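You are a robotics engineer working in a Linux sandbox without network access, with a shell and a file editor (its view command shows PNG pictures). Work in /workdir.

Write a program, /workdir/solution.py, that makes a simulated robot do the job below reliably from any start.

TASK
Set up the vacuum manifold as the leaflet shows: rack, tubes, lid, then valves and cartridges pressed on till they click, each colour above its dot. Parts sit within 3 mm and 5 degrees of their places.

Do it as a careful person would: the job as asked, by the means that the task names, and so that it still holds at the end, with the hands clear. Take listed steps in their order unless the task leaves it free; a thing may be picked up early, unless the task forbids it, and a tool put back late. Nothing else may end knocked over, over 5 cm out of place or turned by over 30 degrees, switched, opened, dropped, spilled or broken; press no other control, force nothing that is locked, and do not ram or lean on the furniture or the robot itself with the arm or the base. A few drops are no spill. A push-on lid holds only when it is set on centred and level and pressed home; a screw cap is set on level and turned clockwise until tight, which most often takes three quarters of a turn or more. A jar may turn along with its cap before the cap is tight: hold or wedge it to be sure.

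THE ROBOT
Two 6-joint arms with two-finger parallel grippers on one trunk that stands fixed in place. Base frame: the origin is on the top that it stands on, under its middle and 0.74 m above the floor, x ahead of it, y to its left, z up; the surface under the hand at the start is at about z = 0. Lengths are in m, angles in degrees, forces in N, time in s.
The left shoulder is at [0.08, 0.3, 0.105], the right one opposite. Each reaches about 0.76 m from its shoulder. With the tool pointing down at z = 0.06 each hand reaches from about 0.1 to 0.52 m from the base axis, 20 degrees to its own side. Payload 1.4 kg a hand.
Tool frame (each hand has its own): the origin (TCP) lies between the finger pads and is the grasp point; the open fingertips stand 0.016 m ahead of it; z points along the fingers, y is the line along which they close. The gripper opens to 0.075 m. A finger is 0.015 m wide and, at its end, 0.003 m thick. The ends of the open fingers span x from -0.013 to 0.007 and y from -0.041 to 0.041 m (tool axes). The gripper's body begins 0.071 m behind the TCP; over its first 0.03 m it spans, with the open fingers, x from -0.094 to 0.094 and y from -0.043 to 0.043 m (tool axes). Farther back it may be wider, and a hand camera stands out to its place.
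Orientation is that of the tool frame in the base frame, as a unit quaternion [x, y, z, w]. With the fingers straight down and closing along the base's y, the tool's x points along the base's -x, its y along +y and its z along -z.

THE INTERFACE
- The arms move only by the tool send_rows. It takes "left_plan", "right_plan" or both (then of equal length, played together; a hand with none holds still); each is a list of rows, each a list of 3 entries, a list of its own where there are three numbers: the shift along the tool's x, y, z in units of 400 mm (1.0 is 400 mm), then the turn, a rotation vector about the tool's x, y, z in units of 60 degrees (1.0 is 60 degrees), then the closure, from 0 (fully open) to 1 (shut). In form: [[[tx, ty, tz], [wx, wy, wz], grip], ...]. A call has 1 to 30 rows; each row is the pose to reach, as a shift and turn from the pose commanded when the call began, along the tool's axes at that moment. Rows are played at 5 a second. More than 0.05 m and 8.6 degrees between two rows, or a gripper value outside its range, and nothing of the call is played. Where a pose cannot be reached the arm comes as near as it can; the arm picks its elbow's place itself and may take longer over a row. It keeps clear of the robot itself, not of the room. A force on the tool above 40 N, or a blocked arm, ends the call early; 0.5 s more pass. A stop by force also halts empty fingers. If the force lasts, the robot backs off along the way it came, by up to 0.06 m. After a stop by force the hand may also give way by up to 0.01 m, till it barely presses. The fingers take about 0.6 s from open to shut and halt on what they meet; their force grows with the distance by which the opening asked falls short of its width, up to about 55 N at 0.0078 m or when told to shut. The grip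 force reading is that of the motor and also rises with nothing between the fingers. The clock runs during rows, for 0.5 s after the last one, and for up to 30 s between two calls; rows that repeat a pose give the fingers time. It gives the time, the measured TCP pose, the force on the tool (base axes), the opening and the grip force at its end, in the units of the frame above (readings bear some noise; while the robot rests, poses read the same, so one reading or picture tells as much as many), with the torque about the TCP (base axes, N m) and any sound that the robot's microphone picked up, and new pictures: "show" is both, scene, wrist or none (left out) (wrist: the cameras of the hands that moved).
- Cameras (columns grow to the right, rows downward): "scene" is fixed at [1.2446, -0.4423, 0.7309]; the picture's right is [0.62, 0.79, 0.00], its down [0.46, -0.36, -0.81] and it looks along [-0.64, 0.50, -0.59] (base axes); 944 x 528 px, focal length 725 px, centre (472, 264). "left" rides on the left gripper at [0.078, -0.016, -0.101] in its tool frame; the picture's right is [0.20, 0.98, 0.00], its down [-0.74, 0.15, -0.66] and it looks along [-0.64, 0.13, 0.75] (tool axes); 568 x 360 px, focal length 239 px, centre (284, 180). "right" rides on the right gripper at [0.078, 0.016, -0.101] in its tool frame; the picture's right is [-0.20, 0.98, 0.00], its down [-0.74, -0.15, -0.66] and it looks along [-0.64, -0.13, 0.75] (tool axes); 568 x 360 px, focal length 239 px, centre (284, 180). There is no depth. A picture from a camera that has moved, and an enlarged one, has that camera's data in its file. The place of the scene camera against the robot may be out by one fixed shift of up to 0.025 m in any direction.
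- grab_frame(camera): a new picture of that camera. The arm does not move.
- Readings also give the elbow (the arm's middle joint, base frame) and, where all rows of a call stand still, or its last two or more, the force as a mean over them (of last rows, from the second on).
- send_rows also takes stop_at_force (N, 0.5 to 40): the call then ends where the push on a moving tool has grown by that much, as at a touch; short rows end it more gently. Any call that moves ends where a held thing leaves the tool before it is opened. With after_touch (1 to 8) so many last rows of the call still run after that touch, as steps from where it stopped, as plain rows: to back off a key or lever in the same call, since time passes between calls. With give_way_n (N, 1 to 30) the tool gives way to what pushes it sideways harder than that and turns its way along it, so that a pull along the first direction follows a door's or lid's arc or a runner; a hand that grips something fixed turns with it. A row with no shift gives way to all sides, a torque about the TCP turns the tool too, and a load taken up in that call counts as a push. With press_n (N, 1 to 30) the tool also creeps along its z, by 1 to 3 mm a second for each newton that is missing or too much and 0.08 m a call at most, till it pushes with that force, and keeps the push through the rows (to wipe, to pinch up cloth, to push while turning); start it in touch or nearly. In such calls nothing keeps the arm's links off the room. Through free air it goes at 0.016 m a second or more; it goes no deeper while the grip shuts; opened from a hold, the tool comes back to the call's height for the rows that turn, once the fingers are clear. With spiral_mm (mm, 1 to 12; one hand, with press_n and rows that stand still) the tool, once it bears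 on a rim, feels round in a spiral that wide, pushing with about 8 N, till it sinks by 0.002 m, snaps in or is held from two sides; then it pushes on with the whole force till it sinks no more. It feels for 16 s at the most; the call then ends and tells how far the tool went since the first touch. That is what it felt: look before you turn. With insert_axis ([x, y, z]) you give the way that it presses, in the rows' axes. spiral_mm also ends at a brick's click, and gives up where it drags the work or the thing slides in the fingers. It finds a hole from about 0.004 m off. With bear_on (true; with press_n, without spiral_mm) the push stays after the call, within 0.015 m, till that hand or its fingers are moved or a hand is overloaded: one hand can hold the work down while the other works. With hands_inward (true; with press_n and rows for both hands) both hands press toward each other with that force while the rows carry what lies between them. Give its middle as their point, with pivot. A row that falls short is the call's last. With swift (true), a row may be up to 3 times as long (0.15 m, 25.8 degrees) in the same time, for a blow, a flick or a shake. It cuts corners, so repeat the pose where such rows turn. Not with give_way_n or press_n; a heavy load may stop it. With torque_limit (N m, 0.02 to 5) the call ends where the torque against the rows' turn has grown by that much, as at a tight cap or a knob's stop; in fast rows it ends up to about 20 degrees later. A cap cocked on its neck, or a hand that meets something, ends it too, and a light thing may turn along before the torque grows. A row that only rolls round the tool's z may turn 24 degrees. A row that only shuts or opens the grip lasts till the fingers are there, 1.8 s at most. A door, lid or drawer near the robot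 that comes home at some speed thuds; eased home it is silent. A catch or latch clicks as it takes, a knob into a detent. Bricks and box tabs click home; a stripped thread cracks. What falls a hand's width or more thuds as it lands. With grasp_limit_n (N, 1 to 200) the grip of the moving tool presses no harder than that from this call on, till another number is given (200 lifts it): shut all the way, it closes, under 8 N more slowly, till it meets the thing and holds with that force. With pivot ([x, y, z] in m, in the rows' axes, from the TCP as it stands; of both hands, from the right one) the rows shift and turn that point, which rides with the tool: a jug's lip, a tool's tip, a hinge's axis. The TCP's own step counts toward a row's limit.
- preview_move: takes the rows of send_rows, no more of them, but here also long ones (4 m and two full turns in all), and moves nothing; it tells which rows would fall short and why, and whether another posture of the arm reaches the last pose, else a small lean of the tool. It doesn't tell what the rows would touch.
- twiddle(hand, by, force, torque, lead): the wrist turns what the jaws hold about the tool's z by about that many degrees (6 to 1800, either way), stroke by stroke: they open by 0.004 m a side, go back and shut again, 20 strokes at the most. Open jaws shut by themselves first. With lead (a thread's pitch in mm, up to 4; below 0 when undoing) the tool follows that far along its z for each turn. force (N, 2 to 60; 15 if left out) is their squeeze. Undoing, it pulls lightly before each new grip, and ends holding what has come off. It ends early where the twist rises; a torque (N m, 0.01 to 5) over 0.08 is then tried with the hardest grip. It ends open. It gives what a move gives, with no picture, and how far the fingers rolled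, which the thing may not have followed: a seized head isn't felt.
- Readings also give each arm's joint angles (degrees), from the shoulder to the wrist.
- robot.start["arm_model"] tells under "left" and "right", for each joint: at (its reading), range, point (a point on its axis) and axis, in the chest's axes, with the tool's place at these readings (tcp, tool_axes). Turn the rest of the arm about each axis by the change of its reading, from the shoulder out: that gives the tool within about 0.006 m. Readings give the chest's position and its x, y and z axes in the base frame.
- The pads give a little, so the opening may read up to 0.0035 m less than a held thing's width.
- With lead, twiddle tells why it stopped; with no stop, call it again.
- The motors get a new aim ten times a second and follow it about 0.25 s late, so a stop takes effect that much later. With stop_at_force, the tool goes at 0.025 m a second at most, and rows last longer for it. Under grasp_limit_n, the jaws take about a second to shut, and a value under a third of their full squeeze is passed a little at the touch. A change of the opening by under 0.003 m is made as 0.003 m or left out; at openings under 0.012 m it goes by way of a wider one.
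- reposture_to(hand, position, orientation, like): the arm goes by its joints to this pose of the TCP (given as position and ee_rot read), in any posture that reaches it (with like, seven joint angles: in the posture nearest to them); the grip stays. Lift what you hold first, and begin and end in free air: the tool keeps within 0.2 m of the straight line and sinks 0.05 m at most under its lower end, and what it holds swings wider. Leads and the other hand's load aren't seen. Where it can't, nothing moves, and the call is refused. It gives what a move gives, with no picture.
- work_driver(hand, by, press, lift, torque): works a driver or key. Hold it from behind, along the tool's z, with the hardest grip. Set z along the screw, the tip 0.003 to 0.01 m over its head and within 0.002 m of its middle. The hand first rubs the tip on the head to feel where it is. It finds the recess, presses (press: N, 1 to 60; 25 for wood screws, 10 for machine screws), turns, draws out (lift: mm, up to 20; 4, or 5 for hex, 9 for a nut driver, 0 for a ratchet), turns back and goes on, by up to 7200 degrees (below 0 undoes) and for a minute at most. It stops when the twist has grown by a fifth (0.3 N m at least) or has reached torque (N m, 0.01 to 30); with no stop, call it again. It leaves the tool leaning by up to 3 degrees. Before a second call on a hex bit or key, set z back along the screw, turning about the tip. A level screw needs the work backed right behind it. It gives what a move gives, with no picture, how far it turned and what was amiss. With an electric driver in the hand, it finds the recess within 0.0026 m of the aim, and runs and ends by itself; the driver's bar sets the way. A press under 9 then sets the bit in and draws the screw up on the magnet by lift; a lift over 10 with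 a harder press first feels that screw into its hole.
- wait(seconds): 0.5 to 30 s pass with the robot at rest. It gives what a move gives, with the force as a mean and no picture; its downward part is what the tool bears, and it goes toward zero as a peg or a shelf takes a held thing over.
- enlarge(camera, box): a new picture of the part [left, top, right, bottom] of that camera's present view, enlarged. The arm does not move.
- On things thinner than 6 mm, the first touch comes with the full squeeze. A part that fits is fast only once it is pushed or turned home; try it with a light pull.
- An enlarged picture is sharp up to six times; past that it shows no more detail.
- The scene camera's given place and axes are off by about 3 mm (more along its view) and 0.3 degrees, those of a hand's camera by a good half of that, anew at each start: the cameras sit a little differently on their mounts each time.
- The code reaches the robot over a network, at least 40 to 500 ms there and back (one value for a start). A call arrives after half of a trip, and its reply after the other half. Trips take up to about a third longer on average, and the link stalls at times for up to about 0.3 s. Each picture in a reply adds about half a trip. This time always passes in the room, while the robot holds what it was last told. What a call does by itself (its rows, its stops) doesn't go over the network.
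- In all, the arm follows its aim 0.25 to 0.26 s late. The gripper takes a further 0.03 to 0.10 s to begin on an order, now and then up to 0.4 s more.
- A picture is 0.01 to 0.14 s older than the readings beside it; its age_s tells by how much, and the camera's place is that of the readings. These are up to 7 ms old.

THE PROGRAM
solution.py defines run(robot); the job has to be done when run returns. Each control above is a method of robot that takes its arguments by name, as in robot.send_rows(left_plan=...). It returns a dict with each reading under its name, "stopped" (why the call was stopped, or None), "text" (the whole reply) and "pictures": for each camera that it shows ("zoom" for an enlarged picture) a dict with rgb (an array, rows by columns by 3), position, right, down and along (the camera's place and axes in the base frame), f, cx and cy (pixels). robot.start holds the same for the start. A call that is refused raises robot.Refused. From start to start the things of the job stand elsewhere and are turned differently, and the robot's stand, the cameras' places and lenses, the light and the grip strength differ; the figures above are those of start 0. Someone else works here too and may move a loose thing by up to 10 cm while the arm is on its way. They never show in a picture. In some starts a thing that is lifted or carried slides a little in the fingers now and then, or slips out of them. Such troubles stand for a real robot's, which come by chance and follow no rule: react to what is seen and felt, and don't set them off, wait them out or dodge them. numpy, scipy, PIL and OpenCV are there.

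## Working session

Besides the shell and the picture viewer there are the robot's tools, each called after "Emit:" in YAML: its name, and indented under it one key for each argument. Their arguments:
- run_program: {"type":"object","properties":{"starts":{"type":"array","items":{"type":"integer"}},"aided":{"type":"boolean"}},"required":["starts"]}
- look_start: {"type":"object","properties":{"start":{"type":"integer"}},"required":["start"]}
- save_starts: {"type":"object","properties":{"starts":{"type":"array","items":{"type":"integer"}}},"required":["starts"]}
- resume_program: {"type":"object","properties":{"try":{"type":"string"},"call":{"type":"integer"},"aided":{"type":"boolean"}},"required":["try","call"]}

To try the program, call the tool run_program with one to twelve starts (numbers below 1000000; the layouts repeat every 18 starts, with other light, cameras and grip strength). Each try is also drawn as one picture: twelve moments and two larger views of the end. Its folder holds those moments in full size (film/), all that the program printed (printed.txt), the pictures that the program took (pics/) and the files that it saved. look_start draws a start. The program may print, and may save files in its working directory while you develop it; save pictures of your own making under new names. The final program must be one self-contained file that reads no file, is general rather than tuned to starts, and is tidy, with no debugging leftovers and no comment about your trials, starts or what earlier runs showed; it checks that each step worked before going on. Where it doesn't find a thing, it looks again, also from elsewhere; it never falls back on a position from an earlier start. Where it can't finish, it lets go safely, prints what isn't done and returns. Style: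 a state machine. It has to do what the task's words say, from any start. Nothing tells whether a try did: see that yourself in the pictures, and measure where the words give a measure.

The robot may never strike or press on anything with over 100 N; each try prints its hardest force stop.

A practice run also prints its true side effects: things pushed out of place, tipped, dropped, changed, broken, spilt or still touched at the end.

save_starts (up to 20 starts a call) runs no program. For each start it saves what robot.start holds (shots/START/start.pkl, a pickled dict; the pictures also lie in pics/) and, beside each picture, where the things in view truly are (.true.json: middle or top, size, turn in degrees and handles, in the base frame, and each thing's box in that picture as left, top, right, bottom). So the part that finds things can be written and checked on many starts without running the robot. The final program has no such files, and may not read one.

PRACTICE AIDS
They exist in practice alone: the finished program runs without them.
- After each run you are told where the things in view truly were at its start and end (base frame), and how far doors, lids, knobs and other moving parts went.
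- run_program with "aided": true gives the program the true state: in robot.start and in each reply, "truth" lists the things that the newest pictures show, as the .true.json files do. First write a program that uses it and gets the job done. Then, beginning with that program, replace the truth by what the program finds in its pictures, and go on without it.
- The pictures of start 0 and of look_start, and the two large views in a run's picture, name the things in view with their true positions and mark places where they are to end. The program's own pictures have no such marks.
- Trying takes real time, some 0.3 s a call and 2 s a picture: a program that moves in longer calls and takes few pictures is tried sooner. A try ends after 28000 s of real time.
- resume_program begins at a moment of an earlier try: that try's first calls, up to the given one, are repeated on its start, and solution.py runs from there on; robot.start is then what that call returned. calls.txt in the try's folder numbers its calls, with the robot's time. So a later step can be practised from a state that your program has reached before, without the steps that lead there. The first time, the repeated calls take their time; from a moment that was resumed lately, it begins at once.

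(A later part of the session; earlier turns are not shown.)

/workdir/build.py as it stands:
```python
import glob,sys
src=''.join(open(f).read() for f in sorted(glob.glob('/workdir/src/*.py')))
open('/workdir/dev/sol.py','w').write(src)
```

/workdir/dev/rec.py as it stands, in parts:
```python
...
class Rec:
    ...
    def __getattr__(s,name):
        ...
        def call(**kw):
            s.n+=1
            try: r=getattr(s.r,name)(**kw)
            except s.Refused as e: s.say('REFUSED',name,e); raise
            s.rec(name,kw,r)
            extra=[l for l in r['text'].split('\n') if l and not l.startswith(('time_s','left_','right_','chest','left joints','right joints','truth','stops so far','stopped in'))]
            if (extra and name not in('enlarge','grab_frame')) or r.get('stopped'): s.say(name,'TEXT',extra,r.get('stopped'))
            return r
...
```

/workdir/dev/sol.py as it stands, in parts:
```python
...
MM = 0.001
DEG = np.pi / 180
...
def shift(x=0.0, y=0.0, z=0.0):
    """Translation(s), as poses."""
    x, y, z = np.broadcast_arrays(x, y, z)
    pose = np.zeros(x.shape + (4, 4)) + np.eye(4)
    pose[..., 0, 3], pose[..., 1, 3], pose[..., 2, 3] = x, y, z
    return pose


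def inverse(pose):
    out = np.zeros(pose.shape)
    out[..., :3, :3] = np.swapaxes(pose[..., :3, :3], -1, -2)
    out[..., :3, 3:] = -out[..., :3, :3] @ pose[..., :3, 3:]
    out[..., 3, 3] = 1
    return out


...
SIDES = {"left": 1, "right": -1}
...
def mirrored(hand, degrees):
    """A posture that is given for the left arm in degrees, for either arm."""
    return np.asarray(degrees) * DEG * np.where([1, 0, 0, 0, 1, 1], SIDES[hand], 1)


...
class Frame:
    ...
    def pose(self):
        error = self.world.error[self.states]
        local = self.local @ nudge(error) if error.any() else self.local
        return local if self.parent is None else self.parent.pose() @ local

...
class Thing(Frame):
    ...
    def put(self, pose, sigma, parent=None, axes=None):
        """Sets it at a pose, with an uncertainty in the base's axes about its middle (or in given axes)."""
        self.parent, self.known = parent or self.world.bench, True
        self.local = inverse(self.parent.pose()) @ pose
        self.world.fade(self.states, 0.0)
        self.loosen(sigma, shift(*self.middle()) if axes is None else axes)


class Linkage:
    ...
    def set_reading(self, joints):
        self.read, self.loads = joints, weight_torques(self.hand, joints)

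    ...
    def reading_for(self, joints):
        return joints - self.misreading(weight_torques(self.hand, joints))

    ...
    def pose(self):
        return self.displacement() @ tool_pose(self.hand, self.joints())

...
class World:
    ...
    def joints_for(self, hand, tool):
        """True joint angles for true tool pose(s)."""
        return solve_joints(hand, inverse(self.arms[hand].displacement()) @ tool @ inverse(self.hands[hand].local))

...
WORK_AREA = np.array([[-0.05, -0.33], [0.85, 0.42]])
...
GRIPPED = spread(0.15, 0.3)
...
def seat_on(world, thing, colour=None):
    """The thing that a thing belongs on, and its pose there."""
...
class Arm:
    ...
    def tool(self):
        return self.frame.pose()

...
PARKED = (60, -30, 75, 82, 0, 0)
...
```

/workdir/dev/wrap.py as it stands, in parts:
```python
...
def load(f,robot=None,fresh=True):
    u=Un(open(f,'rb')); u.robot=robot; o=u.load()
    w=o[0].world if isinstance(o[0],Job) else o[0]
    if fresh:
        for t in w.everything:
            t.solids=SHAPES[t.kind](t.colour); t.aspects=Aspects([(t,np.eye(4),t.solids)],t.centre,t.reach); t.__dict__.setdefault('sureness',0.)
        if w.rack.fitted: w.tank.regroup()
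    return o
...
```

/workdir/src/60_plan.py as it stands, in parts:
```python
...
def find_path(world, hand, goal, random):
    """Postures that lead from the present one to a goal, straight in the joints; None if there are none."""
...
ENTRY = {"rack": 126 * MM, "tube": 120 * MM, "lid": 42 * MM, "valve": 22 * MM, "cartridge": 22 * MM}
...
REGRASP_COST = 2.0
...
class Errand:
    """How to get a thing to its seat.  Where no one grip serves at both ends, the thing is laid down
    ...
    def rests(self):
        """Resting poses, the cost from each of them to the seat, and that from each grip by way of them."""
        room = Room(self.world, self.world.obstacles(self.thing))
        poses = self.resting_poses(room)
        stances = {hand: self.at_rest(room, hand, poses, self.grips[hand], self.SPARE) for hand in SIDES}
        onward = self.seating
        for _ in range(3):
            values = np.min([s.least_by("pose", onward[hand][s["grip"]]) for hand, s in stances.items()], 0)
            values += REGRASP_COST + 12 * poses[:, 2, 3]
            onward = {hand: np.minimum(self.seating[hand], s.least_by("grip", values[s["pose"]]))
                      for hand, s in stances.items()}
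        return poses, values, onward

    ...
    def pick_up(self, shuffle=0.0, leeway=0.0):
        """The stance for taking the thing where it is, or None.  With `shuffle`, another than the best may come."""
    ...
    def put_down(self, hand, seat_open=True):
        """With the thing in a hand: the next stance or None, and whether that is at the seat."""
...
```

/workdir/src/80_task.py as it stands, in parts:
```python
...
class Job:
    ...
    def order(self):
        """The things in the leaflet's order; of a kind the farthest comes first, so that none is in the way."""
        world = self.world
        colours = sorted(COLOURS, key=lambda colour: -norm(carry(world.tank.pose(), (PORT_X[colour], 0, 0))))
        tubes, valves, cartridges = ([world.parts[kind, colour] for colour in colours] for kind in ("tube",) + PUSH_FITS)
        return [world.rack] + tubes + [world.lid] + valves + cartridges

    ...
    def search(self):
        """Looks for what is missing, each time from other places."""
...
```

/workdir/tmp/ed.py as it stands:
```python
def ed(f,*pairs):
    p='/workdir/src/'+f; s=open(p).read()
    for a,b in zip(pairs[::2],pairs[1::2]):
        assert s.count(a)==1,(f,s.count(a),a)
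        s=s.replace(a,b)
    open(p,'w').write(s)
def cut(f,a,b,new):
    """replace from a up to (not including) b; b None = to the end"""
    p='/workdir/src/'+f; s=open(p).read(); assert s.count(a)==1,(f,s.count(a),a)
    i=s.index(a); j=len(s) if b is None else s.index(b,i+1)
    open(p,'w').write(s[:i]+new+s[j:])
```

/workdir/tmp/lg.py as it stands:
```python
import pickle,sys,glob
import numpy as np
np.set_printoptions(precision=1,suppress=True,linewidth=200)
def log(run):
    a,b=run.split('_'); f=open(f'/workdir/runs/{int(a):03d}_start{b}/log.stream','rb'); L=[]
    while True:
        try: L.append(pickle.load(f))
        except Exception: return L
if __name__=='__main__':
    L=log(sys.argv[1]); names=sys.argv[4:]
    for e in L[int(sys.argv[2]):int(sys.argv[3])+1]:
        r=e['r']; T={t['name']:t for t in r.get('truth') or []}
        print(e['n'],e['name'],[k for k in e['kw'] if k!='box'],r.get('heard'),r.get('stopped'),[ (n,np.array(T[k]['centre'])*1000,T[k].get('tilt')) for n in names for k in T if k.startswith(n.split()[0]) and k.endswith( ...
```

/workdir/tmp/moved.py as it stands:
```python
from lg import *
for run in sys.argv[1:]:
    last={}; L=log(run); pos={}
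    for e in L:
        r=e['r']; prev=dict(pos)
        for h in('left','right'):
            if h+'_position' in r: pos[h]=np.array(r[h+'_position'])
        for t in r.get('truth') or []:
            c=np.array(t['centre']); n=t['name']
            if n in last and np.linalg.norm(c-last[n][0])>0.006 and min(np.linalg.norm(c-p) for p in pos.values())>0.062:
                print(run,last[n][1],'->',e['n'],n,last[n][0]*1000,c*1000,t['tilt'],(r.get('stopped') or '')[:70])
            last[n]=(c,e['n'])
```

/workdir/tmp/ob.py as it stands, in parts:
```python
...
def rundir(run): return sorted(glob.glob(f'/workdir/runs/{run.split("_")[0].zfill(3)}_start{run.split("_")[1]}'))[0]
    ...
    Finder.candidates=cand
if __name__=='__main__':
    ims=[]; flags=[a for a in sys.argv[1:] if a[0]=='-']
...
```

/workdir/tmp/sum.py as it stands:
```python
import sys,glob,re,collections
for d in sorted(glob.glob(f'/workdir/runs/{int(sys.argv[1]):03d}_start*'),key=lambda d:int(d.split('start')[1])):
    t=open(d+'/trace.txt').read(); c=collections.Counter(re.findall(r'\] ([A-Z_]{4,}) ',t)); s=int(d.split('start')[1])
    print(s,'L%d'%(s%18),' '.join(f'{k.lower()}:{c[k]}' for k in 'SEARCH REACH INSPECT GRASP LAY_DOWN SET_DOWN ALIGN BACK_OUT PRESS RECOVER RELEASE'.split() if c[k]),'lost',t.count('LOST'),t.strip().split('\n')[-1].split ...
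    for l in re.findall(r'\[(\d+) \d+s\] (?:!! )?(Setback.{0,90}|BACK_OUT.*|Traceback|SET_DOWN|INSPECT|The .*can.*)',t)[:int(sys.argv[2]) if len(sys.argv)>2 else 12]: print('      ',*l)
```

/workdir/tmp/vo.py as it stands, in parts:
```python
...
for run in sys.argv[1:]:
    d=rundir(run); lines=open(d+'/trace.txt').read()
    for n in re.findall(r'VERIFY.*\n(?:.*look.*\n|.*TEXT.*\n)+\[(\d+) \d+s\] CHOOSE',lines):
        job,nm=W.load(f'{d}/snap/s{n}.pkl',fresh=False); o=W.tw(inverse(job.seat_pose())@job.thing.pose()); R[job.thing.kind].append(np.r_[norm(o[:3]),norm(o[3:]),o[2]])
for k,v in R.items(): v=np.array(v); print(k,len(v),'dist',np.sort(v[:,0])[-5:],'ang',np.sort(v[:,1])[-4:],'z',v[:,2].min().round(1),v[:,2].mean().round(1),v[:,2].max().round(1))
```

```bash
cd /workdir/tmp && python3 - <<'E'
from ed import *
ed('60_plan.py','''            values += REGRASP_COST + 12 * poses[:, 2, 3]
''','''            values += REGRASP_COST + fall_risk
''','''        onward = self.seating
''','''        onward, fall_risk = self.seating, 12 * poses[:, 2, 3] + 5 * np.maximum(WORK_AREA[0, 1] + 0.2 - poses[:, 1, 3], 0)
''')
E
cd .. && python3 build.py && sed -i "s/'stops so far','stopped in'/'stops so far','stopped in','hardest press'/" dev/rec.py && cat > tmp/dry.py <<'E'
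"""dry run of the planner over a surveyed world"""
from ob import *
def setq(w,h,q):
    a=w.arms[h]; a.set_reading(a.reading_for(q))
def slant(s):
    G=inverse(s.pose)@s.tool; return np.arccos(-G[2,2])/DEG*(-1 if G[2,0]>0 else 1)
def go(w,h,tool,rnd):
    q=w.joints_for(h,tool) if tool.ndim==2 else tool
    p=find_path(w,h,q,rnd); setq(w,h,q); return 'X' if p is None else ''
def errand(w,th,rnd):
    P={h:mirrored(h,PARKED) for h in SIDES}
    for h in SIDES: setq(w,h,P[h])
    e=Errand(w,th,rnd); s=(th.colour[0]+th.kind[0].upper() if th.colour else th.kind)+':'
    for k in range(4):
        for lw in (0,1.5,3,4.5):
            a=e.pick_up(0,lw*MM)
            if a: break
        if a is None: s+='NOPICK'; break
        h=a.hand; w.openings[h]=a.opening
        p=go(w,h,shift(*a.way)@a.tool,rnd); setq(w,h,w.joints_for(h,a.tool)); w.openings[h]=a.width-.0015
        th.put(a.pose,GRIPPED,w.hands[h]); setq(w,h,w.joints_for(h,shift(z=a.lift)@a.tool))
        b,seat=e.put_down(h)
        if b is None: s+='NOPUT'; break
        p+=go(w,h,shift(z=b.lift)@b.tool,rnd); w.openings[h]=b.opening
        th.put(b.pose,GRIPPED); setq(w,h,w.joints_for(h,shift(*b.way)@b.tool)); p+=go(w,h,P[h],rnd)
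        s+='%s%.0f(%.0f%s%s)'%(h[0].upper(),slant(a),a.cost,p,'~%g'%lw if lw else '')+('d%.0f'%((ENTRY[th.kind]-b.lift)/MM) if seat and ENTRY[th.kind]-b.lift>.015 else '')+('^' if not seat and b.pose[2,3]>.05 else '')
        if seat: break
    else: s+='LOOP'
    for h in SIDES: setq(w,h,P[h])
    return s
def sim(job):
    w=job.world; rnd=np.random.default_rng(0); out=[]
    for th in job.order():
        out.append(errand(w,th,rnd)); hd,st=seat_on(w,th); th.put(hd.pose()@st,GRIPPED,hd)
    return ' '.join(out)
def first(run):
    import re
    d=rundir(run); n=re.search(r'\[(\d+) \d+s\] REACH',open(d+'/trace.txt').read())[1]
    return W.load(f'{d}/snap/s{n}.pkl')[0]
if __name__=='__main__':
    for run in sys.argv[1:]: t=time.time(); print(run,sim(first(run)),'%.0fs'%(time.time()-t),flush=True)
E
cd tmp; (python3 dry.py 15_11 15_7 15_8 & python3 dry.py 15_2 14_1 14_15; wait)
```

```text
15_11 rack:L48(4)R67(2)d20 rT:L67(1) yT:R67(1) gT:R67(1) bT:R60(1) lid:L60(6)^R82(2) rV:R135(5)L67(1) yV:R54(1) gV:R54(1) bV:R54(1) rC:R90(4) yC:R-40(4)L75(1) gC:R-40(5)L75(1) bC:L82(1) 36s
15_2 rack:L67(4)R67(1) bT:R82(3)d30 gT:R67(2) yT:R60(1) rT:R60(1) lid:L20(4)R60(1) bV:R54(5)R90(2) gV:L54(5)L82(1) yV:R60(1) rV:R135(5)L75(1) bC:L90(2) gC:R-40(5)L82(1) yC:R-40(4)L75(1) rC:L82(1) 38s
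14_1 rack:L54(1) bT:R75(1)d20 gT:L60(1) yT:L54(1) rT:L48(1) lid:L60(1) bV:R54(4)R60(1) gV:L54(1) yV:R67(1) rV:L54(1) bC:L60(2) gC:R-40(4)L67(1) yC:L67(2) rC:L60(2) 25s
15_7 rack:R54(1) bT:L48(1) gT:L48(1) yT:R48(1) rT:L42(1) lid:L54(5)^R67(1) bV:L54(1) gV:R48(1) yV:L42(1) rV:L48(1) bC:L75(1) gC:L-40(5)R60(1) yC:L-90(9~3)L60(1) rC:R60(2) 33s
14_15 rack:R67(1) bT:R75(2)d20 gT:R67(1) yT:R60(1) rT:R60(1) lid:L20(4)R60(1) bV:L54(5)L82(1) gV:R54(1) yV:R54(1) rV:L54(1) bC:R82(2) gC:R-40(5)L67(1) yC:R-40(4)L67(1) rC:R82(1) 26s
15_8 rack:L75(4)R60(1) rT:R54(1) yT:R67(1) gT:R67(1) bT:R67(1) lid:L67(2) rV:R54(1) yV:R54(1) gV:R54(1) bV:R54(1) rC:R90(2) yC:R-40(4)L82(1) gC:R-40(4)L75(1) bC:L-90(4)R90(1) 30s
```

Emit:
run_program:
  starts: [6,7,9,10,11,12,13,17]
  aided: true

```text
start 6: the program ran to its end; ended at 1571 s after 654 calls; force stops 1, the hardest at 40 N; side effects: none; picture: runs/016_start6/film.png
truly, at the start (base frame, m): manifold tank middle [0.629, 0.009, 0.062], turned 3.0 degrees; collection rack middle [0.556, 0.145, 0.057], turned -13.0 degrees; manifold lid middle [0.514, 0.315, 0.031], turned 168.0 degrees; red collection tube middle [0.317, 0.08, 0.058], turned 0.0 degrees; yellow collection tube middle [0.213, 0.079, 0.058], turned 0.0 degrees; green collection tube middle [0.369, 0.08, 0.058], turned 0.0 degrees; blue collection tube middle [0.265, 0.079, 0.058], turned 0.0 degrees; red flow valve middle [0.209, -0.072, 0.023], turned -139.0 degrees; red extraction cartridge middle [0.314, 0.25, 0.009], turned 57.0 degrees; yellow flow valve middle [0.363, -0.088, 0.015], turned -17.0 degrees; yellow extraction cartridge middle [0.265, 0.017, 0.045], turned 0.0 degrees; green flow valve middle [0.28, -0.108, 0.015],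 turned 68.0 degrees; green extraction cartridge middle [0.317, 0.018, 0.045], turned 0.0 degrees; blue flow valve middle [0.428, -0.12, 0.015], turned -180.0 degrees; blue extraction cartridge middle [0.126, 0.122, 0.009], turned -66.0 degrees; lid board middle [0.553, 0.229, 0.004], turned -3.0 degrees
truly, at the end (base frame, m): manifold tank middle [0.629, 0.009, 0.062], turned 3.0 degrees; collection rack middle [0.606, 0.008, 0.061], turned 3.0 degrees; manifold lid middle [0.607, 0.008, 0.125], turned 3.0 degrees; red collection tube middle [0.539, 0.005, 0.067], turned -44.0 degrees; yellow collection tube middle [0.584, 0.006, 0.067], turned -61.0 degrees; green collection tube middle [0.628, 0.008, 0.067], turned 21.0 degrees; blue collection tube middle [0.671, 0.011, 0.067], turned 50.0 degrees; red flow valve middle [0.541, 0.004, 0.157], turned -113.0 degrees; red extraction cartridge middle [0.541, 0.004, 0.201], turned 57.0 degrees; yellow flow valve middle [0.585, 0.006, 0.157], turned -17.0 degrees; yellow extraction cartridge middle [0.585, 0.007, 0.201], turned 60.0 degrees; green flow valve middle [0.629, 0.009, 0.158], turned 76.0 degrees; green extraction cartridge middle [0.629, 0.009, 0.201], turned -153.0 degrees; blue flow valve middle [0.673, 0.011, 0.158], turned 28.0 degrees; blue extraction cartridge middle [0.673, 0.011, 0.201], turned 39.0 degrees; spectrophotometer wavelength dial middle [0.226, 0.745, 0.215], turned to -0.0 degrees (shut 0.0, open 150.0)
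truly, parts that move: spectrophotometer wavelength dial turns from 0 (shut) to 150 (open) degrees: -0 at the start, -0 to -0 on the way, -0 at the end
Setback: the right arm stopped in row 5 (right hand): the held thing left the tool; the commanded pose is now the measured one
Setback: the left arm stopped in row 7 (left hand): the force on the tool passed its limit at 40 N (the readings are from after the stop); the commanded pose is now the measured one
Setback: the left arm stopped in row 9 (left hand): the arm was blocked (hand on something outside); the commanded pose is now the measured one
The manifold is set up.

start 7: the program ran to its end; ended at 1329 s after 619 calls; force stops 0; side effects: none; picture: runs/016_start7/film.png
truly, at the start (base frame, m): manifold tank middle [0.47, 0.0, 0.062], turned 0.0 degrees; collection rack middle [0.459, 0.147, 0.057], turned 29.0 degrees; manifold lid middle [0.47, 0.322, 0.035], turned 164.0 degrees; red collection tube middle [0.216, 0.082, 0.058], turned 0.0 degrees; yellow collection tube middle [0.112, 0.082, 0.058], turned 0.0 degrees; green collection tube middle [0.268, 0.082, 0.058], turned 0.0 degrees; blue collection tube middle [0.164, 0.082, 0.058], turned 0.0 degrees; red flow valve middle [0.19, -0.096, 0.015], turned 67.0 degrees; red extraction cartridge middle [0.285, 0.173, 0.009], turned -101.0 degrees; yellow flow valve middle [0.261, -0.105, 0.015], turned 137.0 degrees; yellow extraction cartridge middle [0.126, 0.044, 0.017], turned -91.0 degrees; green flow valve middle [0.167, -0.008, 0.023], turned -168.0 degrees; green extraction cartridge middle [0.216, 0.02, 0.045], turned 0.0 degrees; blue flow valve middle [0.32, 0.106, 0.015], turned -96.0 degrees; blue extraction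 cartridge middle [0.021, 0.115, 0.009], turned 65.0 degrees; lid board middle [0.45, 0.24, 0.004], turned 0.0 degrees
truly, at the end (base frame, m): manifold tank middle [0.47, 0.0, 0.062], turned 0.0 degrees; collection rack middle [0.446, 0.0, 0.061], turned 0.0 degrees; manifold lid middle [0.435, 0.019, 0.125], turned -13.0 degrees; red collection tube middle [0.38, -0.001, 0.067], turned 50.0 degrees; yellow collection tube middle [0.425, 0.0, 0.067], turned -70.0 degrees; green collection tube middle [0.469, 0.0, 0.067], turned 42.0 degrees; blue collection tube middle [0.513, 0.0, 0.067], turned 20.0 degrees; red flow valve middle [0.371, 0.034, 0.157], turned 82.0 degrees; red extraction cartridge middle [0.371, 0.034, 0.201], turned 122.0 degrees; yellow flow valve middle [0.413, 0.024, 0.157], turned 123.0 degrees; yellow extraction cartridge middle [0.413, 0.023, 0.201], turned 47.0 degrees; green flow valve middle [0.456, 0.013, 0.158], turned 119.0 degrees; green extraction cartridge middle [0.456, 0.013, 0.201], turned -164.0 degrees; blue flow valve middle [0.499, 0.003, 0.158], turned -70.0 degrees; blue extraction cartridge middle [0.499, 0.003, 0.201], turned 31.0 degrees; spectrophotometer wavelength dial middle [0.126, 0.745, 0.215], turned to -0.0 degrees (shut 0.0, open 150.0)
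truly, parts that move: cuvette drawer slides from 0 (shut) to 368 (open) mm: 0 at the start, 0 to 0 on the way, 0 at the end; spectrophotometer wavelength dial turns from 0 (shut) to 150 (open) degrees: -0 at the start, -0 to -0 on the way, -0 at the end
Setback: the fingers don't get around the yellow cartridge
Setback: the left arm stopped in row 4 (left hand): the held thing left the tool; the commanded pose is now the measured one
Setback: the fingers don't get around the yellow cartridge
Setback: the fingers don't get around the yellow cartridge
The manifold is set up.

start 9: the program ran to its end; ended at 1349 s after 610 calls; force stops 0; side effects: none; picture: runs/016_start9/film.png
truly, at the start (base frame, m): manifold tank middle [0.628, 0.017, 0.062], turned 2.0 degrees; collection rack middle [0.55, 0.172, 0.057], turned 0.0 degrees; manifold lid middle [0.427, 0.331, 0.031], turned 159.0 degrees; red collection tube middle [0.316, 0.082, 0.058], turned 0.0 degrees; yellow collection tube middle [0.212, 0.082, 0.058], turned 0.0 degrees; green collection tube middle [0.368, 0.082, 0.058], turned 0.0 degrees; blue collection tube middle [0.264, 0.082, 0.058], turned 0.0 degrees; red flow valve middle [0.272, -0.1, 0.008], turned 89.0 degrees; red extraction cartridge middle [0.291, 0.205, 0.009], turned 178.0 degrees; yellow flow valve middle [0.41, -0.066, 0.015], turned 137.0 degrees; yellow extraction cartridge middle [0.264, 0.02, 0.045], turned 0.0 degrees; green flow valve middle [0.291, -0.085, 0.009], turned 41.0 degrees; green extraction cartridge middle [0.298, -0.012, 0.022], turned -63.0 degrees; blue flow valve middle [0.412, 0.149, 0.015], turned 90.0 degrees; blue extraction cartridge middle [0.213, 0.201, 0.009], turned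 -132.0 degrees; lid board middle [0.55, 0.24, 0.004], turned 0.0 degrees
truly, at the end (base frame, m): manifold tank middle [0.628, 0.017, 0.062], turned 2.0 degrees; collection rack middle [0.606, 0.016, 0.061], turned 1.0 degrees; manifold lid middle [0.605, 0.016, 0.125], turned 2.0 degrees; red collection tube middle [0.54, 0.014, 0.067], turned -50.0 degrees; yellow collection tube middle [0.585, 0.015, 0.067], turned 50.0 degrees; green collection tube middle [0.627, 0.016, 0.067], turned 17.0 degrees; blue collection tube middle [0.671, 0.017, 0.067], turned 51.0 degrees; red flow valve middle [0.539, 0.014, 0.157], turned -43.0 degrees; red extraction cartridge middle [0.539, 0.014, 0.201], turned 58.0 degrees; yellow flow valve middle [0.583, 0.015, 0.157], turned 97.0 degrees; yellow extraction cartridge middle [0.583, 0.015, 0.201], turned -153.0 degrees; green flow valve middle [0.627, 0.016, 0.158], turned 70.0 degrees; green extraction cartridge middle [0.627, 0.016, 0.201], turned 50.0 degrees; blue flow valve middle [0.671, 0.017, 0.158], turned -120.0 degrees; blue extraction cartridge middle [0.671, 0.017, 0.201], turned 157.0 degrees
The manifold is set up.

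start 10: the program ran to its end; ended at 952 s after 409 calls; force stops 0; side effects: none; picture: runs/016_start10/film.png
truly, at the start (base frame, m): manifold tank middle [0.57, 0.0, 0.062], turned 0.0 degrees; collection rack middle [0.579, 0.174, 0.057], turned 124.0 degrees; manifold lid middle [0.209, 0.289, 0.027], turned 74.0 degrees; red collection tube middle [0.316, 0.082, 0.058], turned 0.0 degrees; yellow collection tube middle [0.212, 0.082, 0.058], turned 0.0 degrees; green collection tube middle [0.368, 0.082, 0.058], turned 0.0 degrees; blue collection tube middle [0.264, 0.082, 0.058], turned 0.0 degrees; red flow valve middle [0.244, -0.068, 0.023], turned 68.0 degrees; red extraction cartridge middle [0.173, -0.13, 0.009], turned -45.0 degrees; yellow flow valve middle [0.408, -0.045, 0.009], turned 99.0 degrees; yellow extraction cartridge middle [0.264, 0.02, 0.045], turned 0.0 degrees; green flow valve middle [0.22, -0.1, 0.015], turned -169.0 degrees; green extraction cartridge middle [0.316, 0.02, 0.045], turned 0.0 degrees; blue flow valve middle [0.469, -0.099, 0.015], turned 45.0 degrees; blue extraction cartridge middle [0.431, 0.071, 0.009], turned 177.0 degrees; lid board middle [0.54, 0.243, 0.004], turned -1.0 degrees
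truly, at the end (base frame, m): manifold tank middle [0.57, 0.0, 0.062], turned 0.0 degrees; collection rack middle [0.546, 0.001, 0.061], turned -180.0 degrees; manifold lid middle [0.546, 0.0, 0.125], turned 0.0 degrees; red collection tube middle [0.481, 0.0, 0.067], turned 29.0 degrees; yellow collection tube middle [0.524, 0.001, 0.067], turned -59.0 degrees; green collection tube middle [0.569, 0.001, 0.067], turned 30.0 degrees; blue collection tube middle [0.612, 0.001, 0.067], turned 1.0 degrees; red flow valve middle [0.48, 0.0, 0.158], turned 78.0 degrees; red extraction cartridge middle [0.173, -0.13, 0.009], turned -45.0 degrees; yellow flow valve middle [0.408, -0.045, 0.009], turned 98.0 degrees; yellow extraction cartridge middle [0.264, 0.02, 0.045], turned 0.0 degrees; green flow valve middle [0.568, 0.0, 0.158], turned -150.0 degrees; green extraction cartridge middle [0.316, 0.02, 0.045], turned 0.0 degrees; blue flow valve middle [0.612, 0.0, 0.158], turned 46.0 degrees; spectrophotometer wavelength dial middle [0.226, 0.745, 0.215], turned to -0.0 degrees (shut 0.0, open 150.0)
truly, parts that move: spectrophotometer wavelength dial turns from 0 (shut) to 150 (open) degrees: -0 at the start, -0 to -0 on the way, -0 at the end
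The yellow valve can't be put in place.
Not in place: yellow valve, blue cartridge, green cartridge, yellow cartridge, red cartridge

start 11: the program ran to its end; ended at 1476 s after 678 calls; force stops 0; side effects: none; picture: runs/016_start11/film.png
truly, at the start (base frame, m): manifold tank middle [0.605, -0.032, 0.062], turned -100.0 degrees; collection rack middle [0.55, 0.172, 0.057], turned 0.0 degrees; manifold lid middle [0.474, 0.358, 0.031], turned 175.0 degrees; red collection tube middle [0.316, 0.082, 0.058], turned 0.0 degrees; yellow collection tube middle [0.212, 0.082, 0.058], turned 0.0 degrees; green collection tube middle [0.368, 0.082, 0.058], turned 0.0 degrees; blue collection tube middle [0.264, 0.082, 0.058], turned 0.0 degrees; red flow valve middle [0.243, -0.01, 0.016], turned 180.0 degrees; red extraction cartridge middle [0.47, 0.07, 0.009], turned -168.0 degrees; yellow flow valve middle [0.435, -0.092, 0.015], turned 172.0 degrees; yellow extraction cartridge middle [0.264, 0.02, 0.045], turned 0.0 degrees; green flow valve middle [0.286, -0.097, 0.015], turned -82.0 degrees; green extraction cartridge middle [0.316, 0.02, 0.045], turned 0.0 degrees; blue flow valve middle [0.483, -0.119, 0.015], turned -35.0 degrees; blue extraction cartridge middle [0.203, 0.184, 0.009], turned 35.0 degrees; lid board middle [0.55, 0.24, 0.004], turned 0.0 degrees
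truly, at the end (base frame, m): manifold tank middle [0.605, -0.032, 0.062], turned -100.0 degrees; collection rack middle [0.608, -0.009, 0.061], turned -99.0 degrees; manifold lid middle [0.608, -0.01, 0.125], turned -100.0 degrees; red collection tube middle [0.619, 0.056, 0.067], turned 60.0 degrees; yellow collection tube middle [0.612, 0.013, 0.067], turned 10.0 degrees; green collection tube middle [0.605, -0.03, 0.067], turned -63.0 degrees; blue collection tube middle [0.597, -0.073, 0.067], turned -81.0 degrees; red flow valve middle [0.619, 0.055, 0.158], turned 105.0 degrees; red extraction cartridge middle [0.619, 0.055, 0.201], turned 156.0 degrees; yellow flow valve middle [0.612, 0.011, 0.158], turned 172.0 degrees; yellow extraction cartridge middle [0.612, 0.011, 0.201], turned -8.0 degrees; green flow valve middle [0.605, -0.032, 0.158], turned -63.0 degrees; green extraction cartridge middle [0.605, -0.033, 0.201], turned 40.0 degrees; blue flow valve middle [0.597, -0.075, 0.157], turned -24.0 degrees; blue extraction cartridge middle [0.598, -0.075, 0.201], turned 59.0 degrees
truly, parts that move: spectrophotometer wavelength dial turns from 0 (shut) to 150 (open) degrees: -0 at the start, -0 to -0 on the way, -0 at the end
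Setback: the right arm stopped in row 9 (right hand): the arm was blocked (hand on something outside); the commanded pose is now the measured one
Setback: the right arm stopped in row 9 (right hand): the arm was blocked (hand on something outside); the commanded pose is now the measured one
The manifold is set up.

start 12: the program ran to its end; ended at 1426 s after 636 calls; force stops 0; side effects: wj lane board is still touched; picture: runs/016_start12/film.png
truly, at the start (base frame, m): manifold tank middle [0.59, -0.049, 0.062], turned 175.0 degrees; collection rack middle [0.55, 0.172, 0.057], turned 0.0 degrees; manifold lid middle [0.55, 0.295, 0.035], turned 0.0 degrees; red collection tube middle [0.316, 0.082, 0.058], turned 0.0 degrees; yellow collection tube middle [0.212, 0.082, 0.058], turned 0.0 degrees; green collection tube middle [0.368, 0.082, 0.058], turned 0.0 degrees; blue collection tube middle [0.264, 0.082, 0.058], turned 0.0 degrees; red flow valve middle [0.216, -0.105, 0.015], turned -24.0 degrees; red extraction cartridge middle [0.609, 0.074, 0.009], turned 20.0 degrees; yellow flow valve middle [0.369, -0.007, 0.023], turned -45.0 degrees; yellow extraction cartridge middle [0.264, 0.02, 0.045], turned 0.0 degrees; green flow valve middle [0.265, -0.116, 0.008], turned 1.0 degrees; green extraction cartridge middle [0.28, 0.044, 0.017], turned 91.0 degrees; blue flow valve middle [0.168, 0.076, 0.015], turned -131.0 degrees; blue extraction cartridge middle [0.389, 0.152, 0.009], turned -111.0 degrees; lid board middle [0.55, 0.24, 0.004], turned 0.0 degrees
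truly, at the end (base frame, m): manifold tank middle [0.59, -0.049, 0.062], turned 175.0 degrees; collection rack middle [0.614, -0.051, 0.061], turned -5.0 degrees; manifold lid middle [0.614, -0.051, 0.125], turned 175.0 degrees; red collection tube middle [0.68, -0.057, 0.067], turned -20.0 degrees; red flow valve middle [0.68, -0.057, 0.158], turned 7.0 degrees; red extraction cartridge middle [0.68, -0.057, 0.201], turned 124.0 degrees; yellow flow valve middle [0.636, -0.053, 0.157], turned -114.0 degrees; yellow extraction cartridge middle [0.636, -0.053, 0.201], turned -18.0 degrees; green flow valve middle [0.592, -0.049, 0.158], turned 159.0 degrees; green extraction cartridge middle [0.272, 0.047, 0.017], turned 82.0 degrees; blue flow valve middle [0.548, -0.045, 0.157], turned -141.0 degrees; blue extraction cartridge middle [0.549, -0.045, 0.201], turned 130.0 degrees; cartridge board middle [0.289, 0.019, 0.023], turned 0.0 degrees; spectrophotometer wavelength dial middle [0.226, 0.745, 0.215], turned to -0.0 degrees (shut 0.0, open 150.0); lid board middle [0.55, 0.24, 0.004], turned 0.0 degrees
truly, parts that move: spectrophotometer wavelength dial turns from 0 (shut) to 150 (open) degrees: -0 at the start, -0 to -0 on the way, -0 at the end; cuvette drawer slides from 0 (shut) to 368 (open) mm: 0 at the start, 0 to 0 on the way, 0 at the end
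Setback: the fingers don't get around the green cartridge
Setback: the fingers don't get around the green cartridge
Setback: the fingers missed the green cartridge
Setback: the fingers don't get around the green cartridge
Setback: the fingers missed the green cartridge
Setback: the fingers don't get around the green cartridge
Setback: the fingers don't get around the green cartridge
Setback: the fingers don't get around the green cartridge

start 13: the program ran to its end; ended at 1371 s after 594 calls; force stops 0; side effects: none; picture: runs/016_start13/film.png
truly, at the start (base frame, m): manifold tank middle [0.584, 0.002, 0.062], turned 2.0 degrees; collection rack middle [0.543, 0.153, 0.057], turned -162.0 degrees; manifold lid middle [0.385, 0.338, 0.031], turned 175.0 degrees; red collection tube middle [0.316, 0.082, 0.058], turned 0.0 degrees; yellow collection tube middle [0.212, 0.082, 0.058], turned 0.0 degrees; green collection tube middle [0.368, 0.082, 0.058], turned 0.0 degrees; blue collection tube middle [0.264, 0.082, 0.058], turned 0.0 degrees; red flow valve middle [0.261, -0.073, 0.023], turned -3.0 degrees; red extraction cartridge middle [0.116, 0.055, 0.009], turned 166.0 degrees; yellow flow valve middle [0.433, -0.029, 0.008], turned 106.0 degrees; yellow extraction cartridge middle [0.264, 0.02, 0.045], turned 0.0 degrees; green flow valve middle [0.219, -0.013, 0.023], turned 43.0 degrees; green extraction cartridge middle [0.316, 0.02, 0.045], turned 0.0 degrees; blue flow valve middle [0.359, 0.224, 0.015], turned -48.0 degrees; blue extraction cartridge middle [0.158, -0.122, 0.009], turned 151.0 degrees; lid board middle [0.536, 0.259, 0.004], turned 3.0 degrees
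truly, at the end (base frame, m): manifold tank middle [0.584, 0.002, 0.062], turned 2.0 degrees; collection rack middle [0.562, 0.0, 0.061], turned -178.0 degrees; manifold lid middle [0.56, 0.001, 0.125], turned 1.0 degrees; red collection tube middle [0.496, -0.002, 0.067], turned -51.0 degrees; yellow collection tube middle [0.54, -0.001, 0.067], turned -69.0 degrees; green collection tube middle [0.583, 0.001, 0.067], turned -59.0 degrees; blue collection tube middle [0.627, 0.002, 0.067], turned -20.0 degrees; red flow valve middle [0.494, 0.0, 0.157], turned 7.0 degrees; red extraction cartridge middle [0.494, -0.001, 0.201], turned 119.0 degrees; yellow flow valve middle [0.538, 0.001, 0.158], turned 88.0 degrees; yellow extraction cartridge middle [0.538, 0.001, 0.201], turned -17.0 degrees; green flow valve middle [0.582, 0.002, 0.158], turned -18.0 degrees; green extraction cartridge middle [0.582, 0.002, 0.201], turned -85.0 degrees; blue flow valve middle [0.626, 0.003, 0.158], turned -58.0 degrees; blue extraction cartridge middle [0.626, 0.003, 0.201], turned 138.0 degrees; spectrophotometer wavelength dial middle [0.226, 0.745, 0.215], turned to -0.0 degrees (shut 0.0, open 150.0)
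truly, parts that move: spectrophotometer wavelength dial turns from 0 (shut) to 150 (open) degrees: -0 at the start, -0 to -0 on the way, -0 at the end
The manifold is set up.

start 17: the program ran to its end; ended at 1251 s after 559 calls; force stops 0; side effects: none; picture: runs/016_start17/film.png
truly, at the start (base frame, m): manifold tank middle [0.613, 0.044, 0.062], turned 4.0 degrees; collection rack middle [0.545, 0.172, 0.057], turned -1.0 degrees; manifold lid middle [0.446, 0.298, 0.031], turned 178.0 degrees; red collection tube middle [0.316, 0.082, 0.058], turned 0.0 degrees; yellow collection tube middle [0.212, 0.082, 0.058], turned 0.0 degrees; green collection tube middle [0.368, 0.082, 0.058], turned 0.0 degrees; blue collection tube middle [0.264, 0.082, 0.058], turned 0.0 degrees; red flow valve middle [0.276, -0.093, 0.015], turned -87.0 degrees; red extraction cartridge middle [0.207, -0.126, 0.009], turned 142.0 degrees; yellow flow valve middle [0.431, -0.025, 0.008], turned -91.0 degrees; yellow extraction cartridge middle [0.264, 0.02, 0.045], turned 0.0 degrees; green flow valve middle [0.212, -0.042, 0.027], turned 0.0 degrees; green extraction cartridge middle [0.316, 0.02, 0.045], turned 0.0 degrees; blue flow valve middle [0.292, 0.222, 0.015], turned -141.0 degrees; blue extraction cartridge middle [0.158, -0.117, 0.009], turned -24.0 degrees; lid board middle [0.546, 0.24, 0.004], turned -1.0 degrees
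truly, at the end (base frame, m): manifold tank middle [0.613, 0.044, 0.062], turned 4.0 degrees; collection rack middle [0.59, 0.043, 0.061], turned 4.0 degrees; manifold lid middle [0.59, 0.044, 0.125], turned 4.0 degrees; red collection tube middle [0.524, 0.038, 0.067], turned 39.0 degrees; yellow collection tube middle [0.567, 0.041, 0.067], turned 60.0 degrees; green collection tube middle [0.612, 0.045, 0.067], turned 30.0 degrees; blue collection tube middle [0.656, 0.047, 0.067], turned 38.0 degrees; red flow valve middle [0.524, 0.039, 0.157], turned -73.0 degrees; red extraction cartridge middle [0.524, 0.039, 0.201], turned 126.0 degrees; yellow flow valve middle [0.568, 0.042, 0.157], turned -109.0 degrees; yellow extraction cartridge middle [0.568, 0.042, 0.201], turned -19.0 degrees; green flow valve middle [0.612, 0.045, 0.158], turned 20.0 degrees; green extraction cartridge middle [0.612, 0.045, 0.201], turned 156.0 degrees; blue flow valve middle [0.655, 0.048, 0.158], turned 171.0 degrees; blue extraction cartridge middle [0.656, 0.048, 0.201], turned 40.0 degrees
truly, parts that move: spectrophotometer wavelength dial turns from 0 (shut) to 150 (open) degrees: -0 at the start, -0 to -0 on the way, -0 at the end
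The manifold is set up.
```

```bash
cd /workdir; python3 tmp/sum.py 16 14 | cut -c1-190; python3 tmp/moved.py 16_7 | grep lid
```

```text
6 L6 search:3 reach:21 grasp:20 lay_down:5 align:15 press:9 recover:3 release:14 lost 1  real 2830 cpu 188
       261 Setback: the right arm stopped in row 5 (right hand): the held thing left the tool; the commanded
       393 Setback: the left arm stopped in row 7 (left hand): the force on the tool passed its limit at 40 
       471 Setback: the left arm stopped in row 9 (left hand): the arm was blocked (hand on something outsid
7 L7 search:1 reach:25 inspect:2 grasp:21 lay_down:4 align:16 back_out:2 press:9 recover:4 release:14 lost 0  real 2671 cpu 219
       382 BACK_OUT  off [ 0.5 -0.9  2.3 -0.7 -0.6 -0. ] 
       405 BACK_OUT  off [ 31.4 -20.5  23.6  -0.4   0.6   0. ] 
       495 INSPECT
       500 INSPECT
       548 Setback: the fingers don't get around the yellow cartridge
       549 Setback: the left arm stopped in row 4 (left hand): the held thing left the tool; the commanded p
       557 Setback: the fingers don't get around the yellow cartridge
       565 Setback: the fingers don't get around the yellow cartridge
9 L9 search:2 reach:19 grasp:18 lay_down:4 align:15 back_out:1 press:8 release:14 lost 1  real 2562 cpu 173
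       357 BACK_OUT  off [ 0.4 -0.5 12.6 -0.2  1.   0. ] 
10 L10 search:1 reach:26 inspect:16 grasp:9 align:9 press:3 release:9 lost 0  real 1822 cpu 184
       304 INSPECT
       309 INSPECT
       338 INSPECT
       343 INSPECT
       349 INSPECT
       354 INSPECT
       359 INSPECT
       365 INSPECT
       370 INSPECT
       374 INSPECT
       379 INSPECT
       384 INSPECT
       389 INSPECT
       395 INSPECT
11 L11 search:3 reach:20 grasp:20 lay_down:6 align:16 press:10 recover:2 release:14 lost 2  real 2807 cpu 199
       441 Setback: the right arm stopped in row 9 (right hand): the arm was blocked (hand on something outs
       464 Setback: the right arm stopped in row 9 (right hand): the arm was blocked (hand on something outs
12 L12 search:3 reach:28 inspect:3 grasp:25 lay_down:4 align:13 press:7 recover:8 release:13 lost 0  real 2705 cpu 199
       498 INSPECT
       504 INSPECT
       554 Setback: the fingers don't get around the green cartridge
       562 Setback: the fingers don't get around the green cartridge
       571 Setback: the fingers missed the green cartridge
       591 Setback: the fingers don't get around the green cartridge
       599 Setback: the fingers missed the green cartridge
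       610 INSPECT
       622 Setback: the fingers don't get around the green cartridge
       629 Setback: the fingers don't get around the green cartridge
       636 Setback: the fingers don't get around the green cartridge
13 L13 search:3 reach:20 grasp:18 lay_down:4 align:14 press:8 release:14 lost 2  real 2632 cpu 181
17 L17 search:1 reach:18 grasp:18 lay_down:4 align:14 press:8 release:14 lost 0  real 2361 cpu 176
16_7 382 -> 383 manifold lid [447.   0. 125.] [446.   1. 133.] 5 
16_7 383 -> 384 manifold lid [446.   1. 133.] [433.  22. 125.] 0 
```

```bash
cd /workdir && cat > tmp/tr.sh <<'E'
# usage: tr.sh 16_7 A B
d=/workdir/runs/$(printf %03d ${1%_*})_start${1#*_}
awk -F'[][ ]' -v a=$2 -v b=$3 '$2>=a&&$2<=b' $d/trace.txt | grep -vE "${4:-zzz}|\] (CHOOSE|VERIFY|RECOVER|SURVEY|ALIGN)" | sed 's/ [0-9]*s\]/]/; s/  */ /g; s/(the readings.*//; s/; the commanded.*//' | cut -c1-210
E
sh tmp/tr.sh 16_7 364 424 settle; python3 tmp/lg.py 16_7 380 385 "red valve" "manifold lid" | cut -c1-200; echo; sh tmp/tr.sh 16_6 455 478 settle; sh tmp/tr.sh 16_11 425 468 "settle|look"
```

```text
[367] look 1.0s left hand [ 0. -1.1 0.2] inhand [-1.1 0. 0.4 -0. 1.3 -0. ];
[375] look 1.0s left hand [ 0.2 -0.8 -0.2] inhand [-0.1 -0. -0.5 0. -0.4 -0. ];
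[376] PRESS off [-0.4 0.3 13.6 -0. 0.1 0. ] 
[378] press 25.0 height 3.6
[379] press 28.0 height 2.3
[380] press 31.0 height 2.3
[381] press 34.0 height 2.2
[382] press 37.0 height 2.3
[382] BACK_OUT off [ 0.5 -0.9 2.3 -0.7 -0.6 -0. ] 
[383] CARRY w 14.9 
[384] LAY_DOWN 
[386] look 0.3s left hand [ 1.5 -0.5 0.5] inhand [ 0.1 0. 0.2 0. 0. -0. ];
[390] REACH red valve 
[393] look 1.2s left hand [-2.2 -0.4 1.2] red valve@bench [196.1 321.3 7.9] l90.0 y-75.2;
[393] REACH red valve 
[396] look 1.0s left hand [-0.2 0.3 0.6] 
[396] GRASP red valve@bench [196.2 321.2 8. ] l90.0 y-75.2 left slant 60 at [-10.5 0. 23.8] open 34 cost 1.1 q [-32. 4. 141. 59. -19. 39.] 
[401] CARRY w 14.9 
[405] look 4.6s left hand [-0.2 -1. 0.4] tank@bench [468.1 17.5 62.3] l0.1 y-12.2; lid@tank [446.3 22.3 125.2] l0.8 y-12.7; rack@tank [443.8 23.1 62.1] l0.0 y168.2; red tube@rack [378.6 36. 67.1] l0.7 y-144.9; 
[405] BACK_OUT off [ 31.4 -20.5 23.6 -0.4 0.6 0. ] 
[406] CARRY w 14.6 
[411] look 1.4s left hand [ 0.1 -0.2 -0.3] inhand [-0. 0. 0.1 -0. 0.2 0. ];
[416] look 1.0s left hand [ 0.3 -0.3 0.5] inhand [ 0. 0. 0. -0. 0. 0.];
[416] PRESS off [ 0.3 -0.1 14.9 0.5 0. -0. ] 
[418] press 25.0 height 4.0
[419] send_rows TEXT ['heard: snap'] None
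[419] press 28.0 height -0.4
[419] RELEASE off [ 0.7 -1.9 -0.4 -0.1 -0.1 -0. ] 
380 send_rows ['left_plan', 'swift'] None None [('red valve', array([381.,   0., 160.]), 1), ('manifold lid', array([447.,   0., 125.]), 0)]
381 send_rows ['left_plan', 'swift'] None None [('red valve', array([381.,  -1., 160.]), 1), ('manifold lid', array([447.,   0., 125.]), 0)]
382 send_rows ['left_plan', 'swift'] None None [('red valve', array([381.,  -1., 160.]), 1), ('manifold lid', array([447.,   0., 125.]), 0)]
383 send_rows ['left_plan'] None None [('red valve', array([382.,   1., 175.]), 1), ('manifold lid', array([446.,   1., 133.]), 5)]
384 send_rows ['left_plan'] None None [('red valve', array([192., 322.,  39.]), 89), ('manifold lid', array([433.,  22., 125.]), 0)]
385 grab_frame ['camera'] None None [('red valve', array([192., 322.,  39.]), 89), ('manifold lid', array([433.,  22., 125.]), 0)]

[456] look 1.5s left hand [-0.8 -1.4 0.9] inhand [-0.3 0.1 -0.2 -0. -1.6 0. ];
[464] look 1.5s left hand [-0.6 -0.5 0.3] inhand [-0.1 0. -0.1 -0. -0.4 0. ];
[466] PRESS off [-0.4 -0.2 15.2 -0.1 -0.5 -0. ] 
[468] press 25.0 height 3.3
[469] press 28.0 height 3.3
[470] press 31.0 height 3.4
[471] send_rows TEXT [] stopped in row 9 (left hand): the arm was blocked (hand on something outside)
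[471] !! Setback: the left arm stopped in row 9 (left hand): the arm was blocked (hand on something outside)
[473] CARRY w 14.5 
[475] LAY_DOWN 
[477] look 0.3s left hand [-0.9 0.2 -0.1] inhand [-0.1 0. 0.1 -0. 0. 0. ];
[436] PRESS off [ 0.1 0.5 14.1 0.2 -0.3 0. ] 
[438] press 25.0 height 2.0
[439] press 28.0 height 1.8
[440] press 31.0 height 1.9
[441] send_rows TEXT [] stopped in row 9 (right hand): the arm was blocked (hand on something outside)
[441] !! Setback: the right arm stopped in row 9 (right hand): the arm was blocked (hand on something outside)
[443] CARRY w 15.0 
[459] PRESS off [-0.5 1.6 13.2 -0.3 -0.1 -0. ] 
[461] press 25.0 height -1.2
[462] press 28.0 height -1.8
[463] press 31.0 height -1.9
[464] send_rows TEXT [] stopped in row 9 (right hand): the arm was blocked (hand on something outside)
[464] !! Setback: the right arm stopped in row 9 (right hand): the arm was blocked (hand on something outside)
[466] CARRY w 15.0 
```

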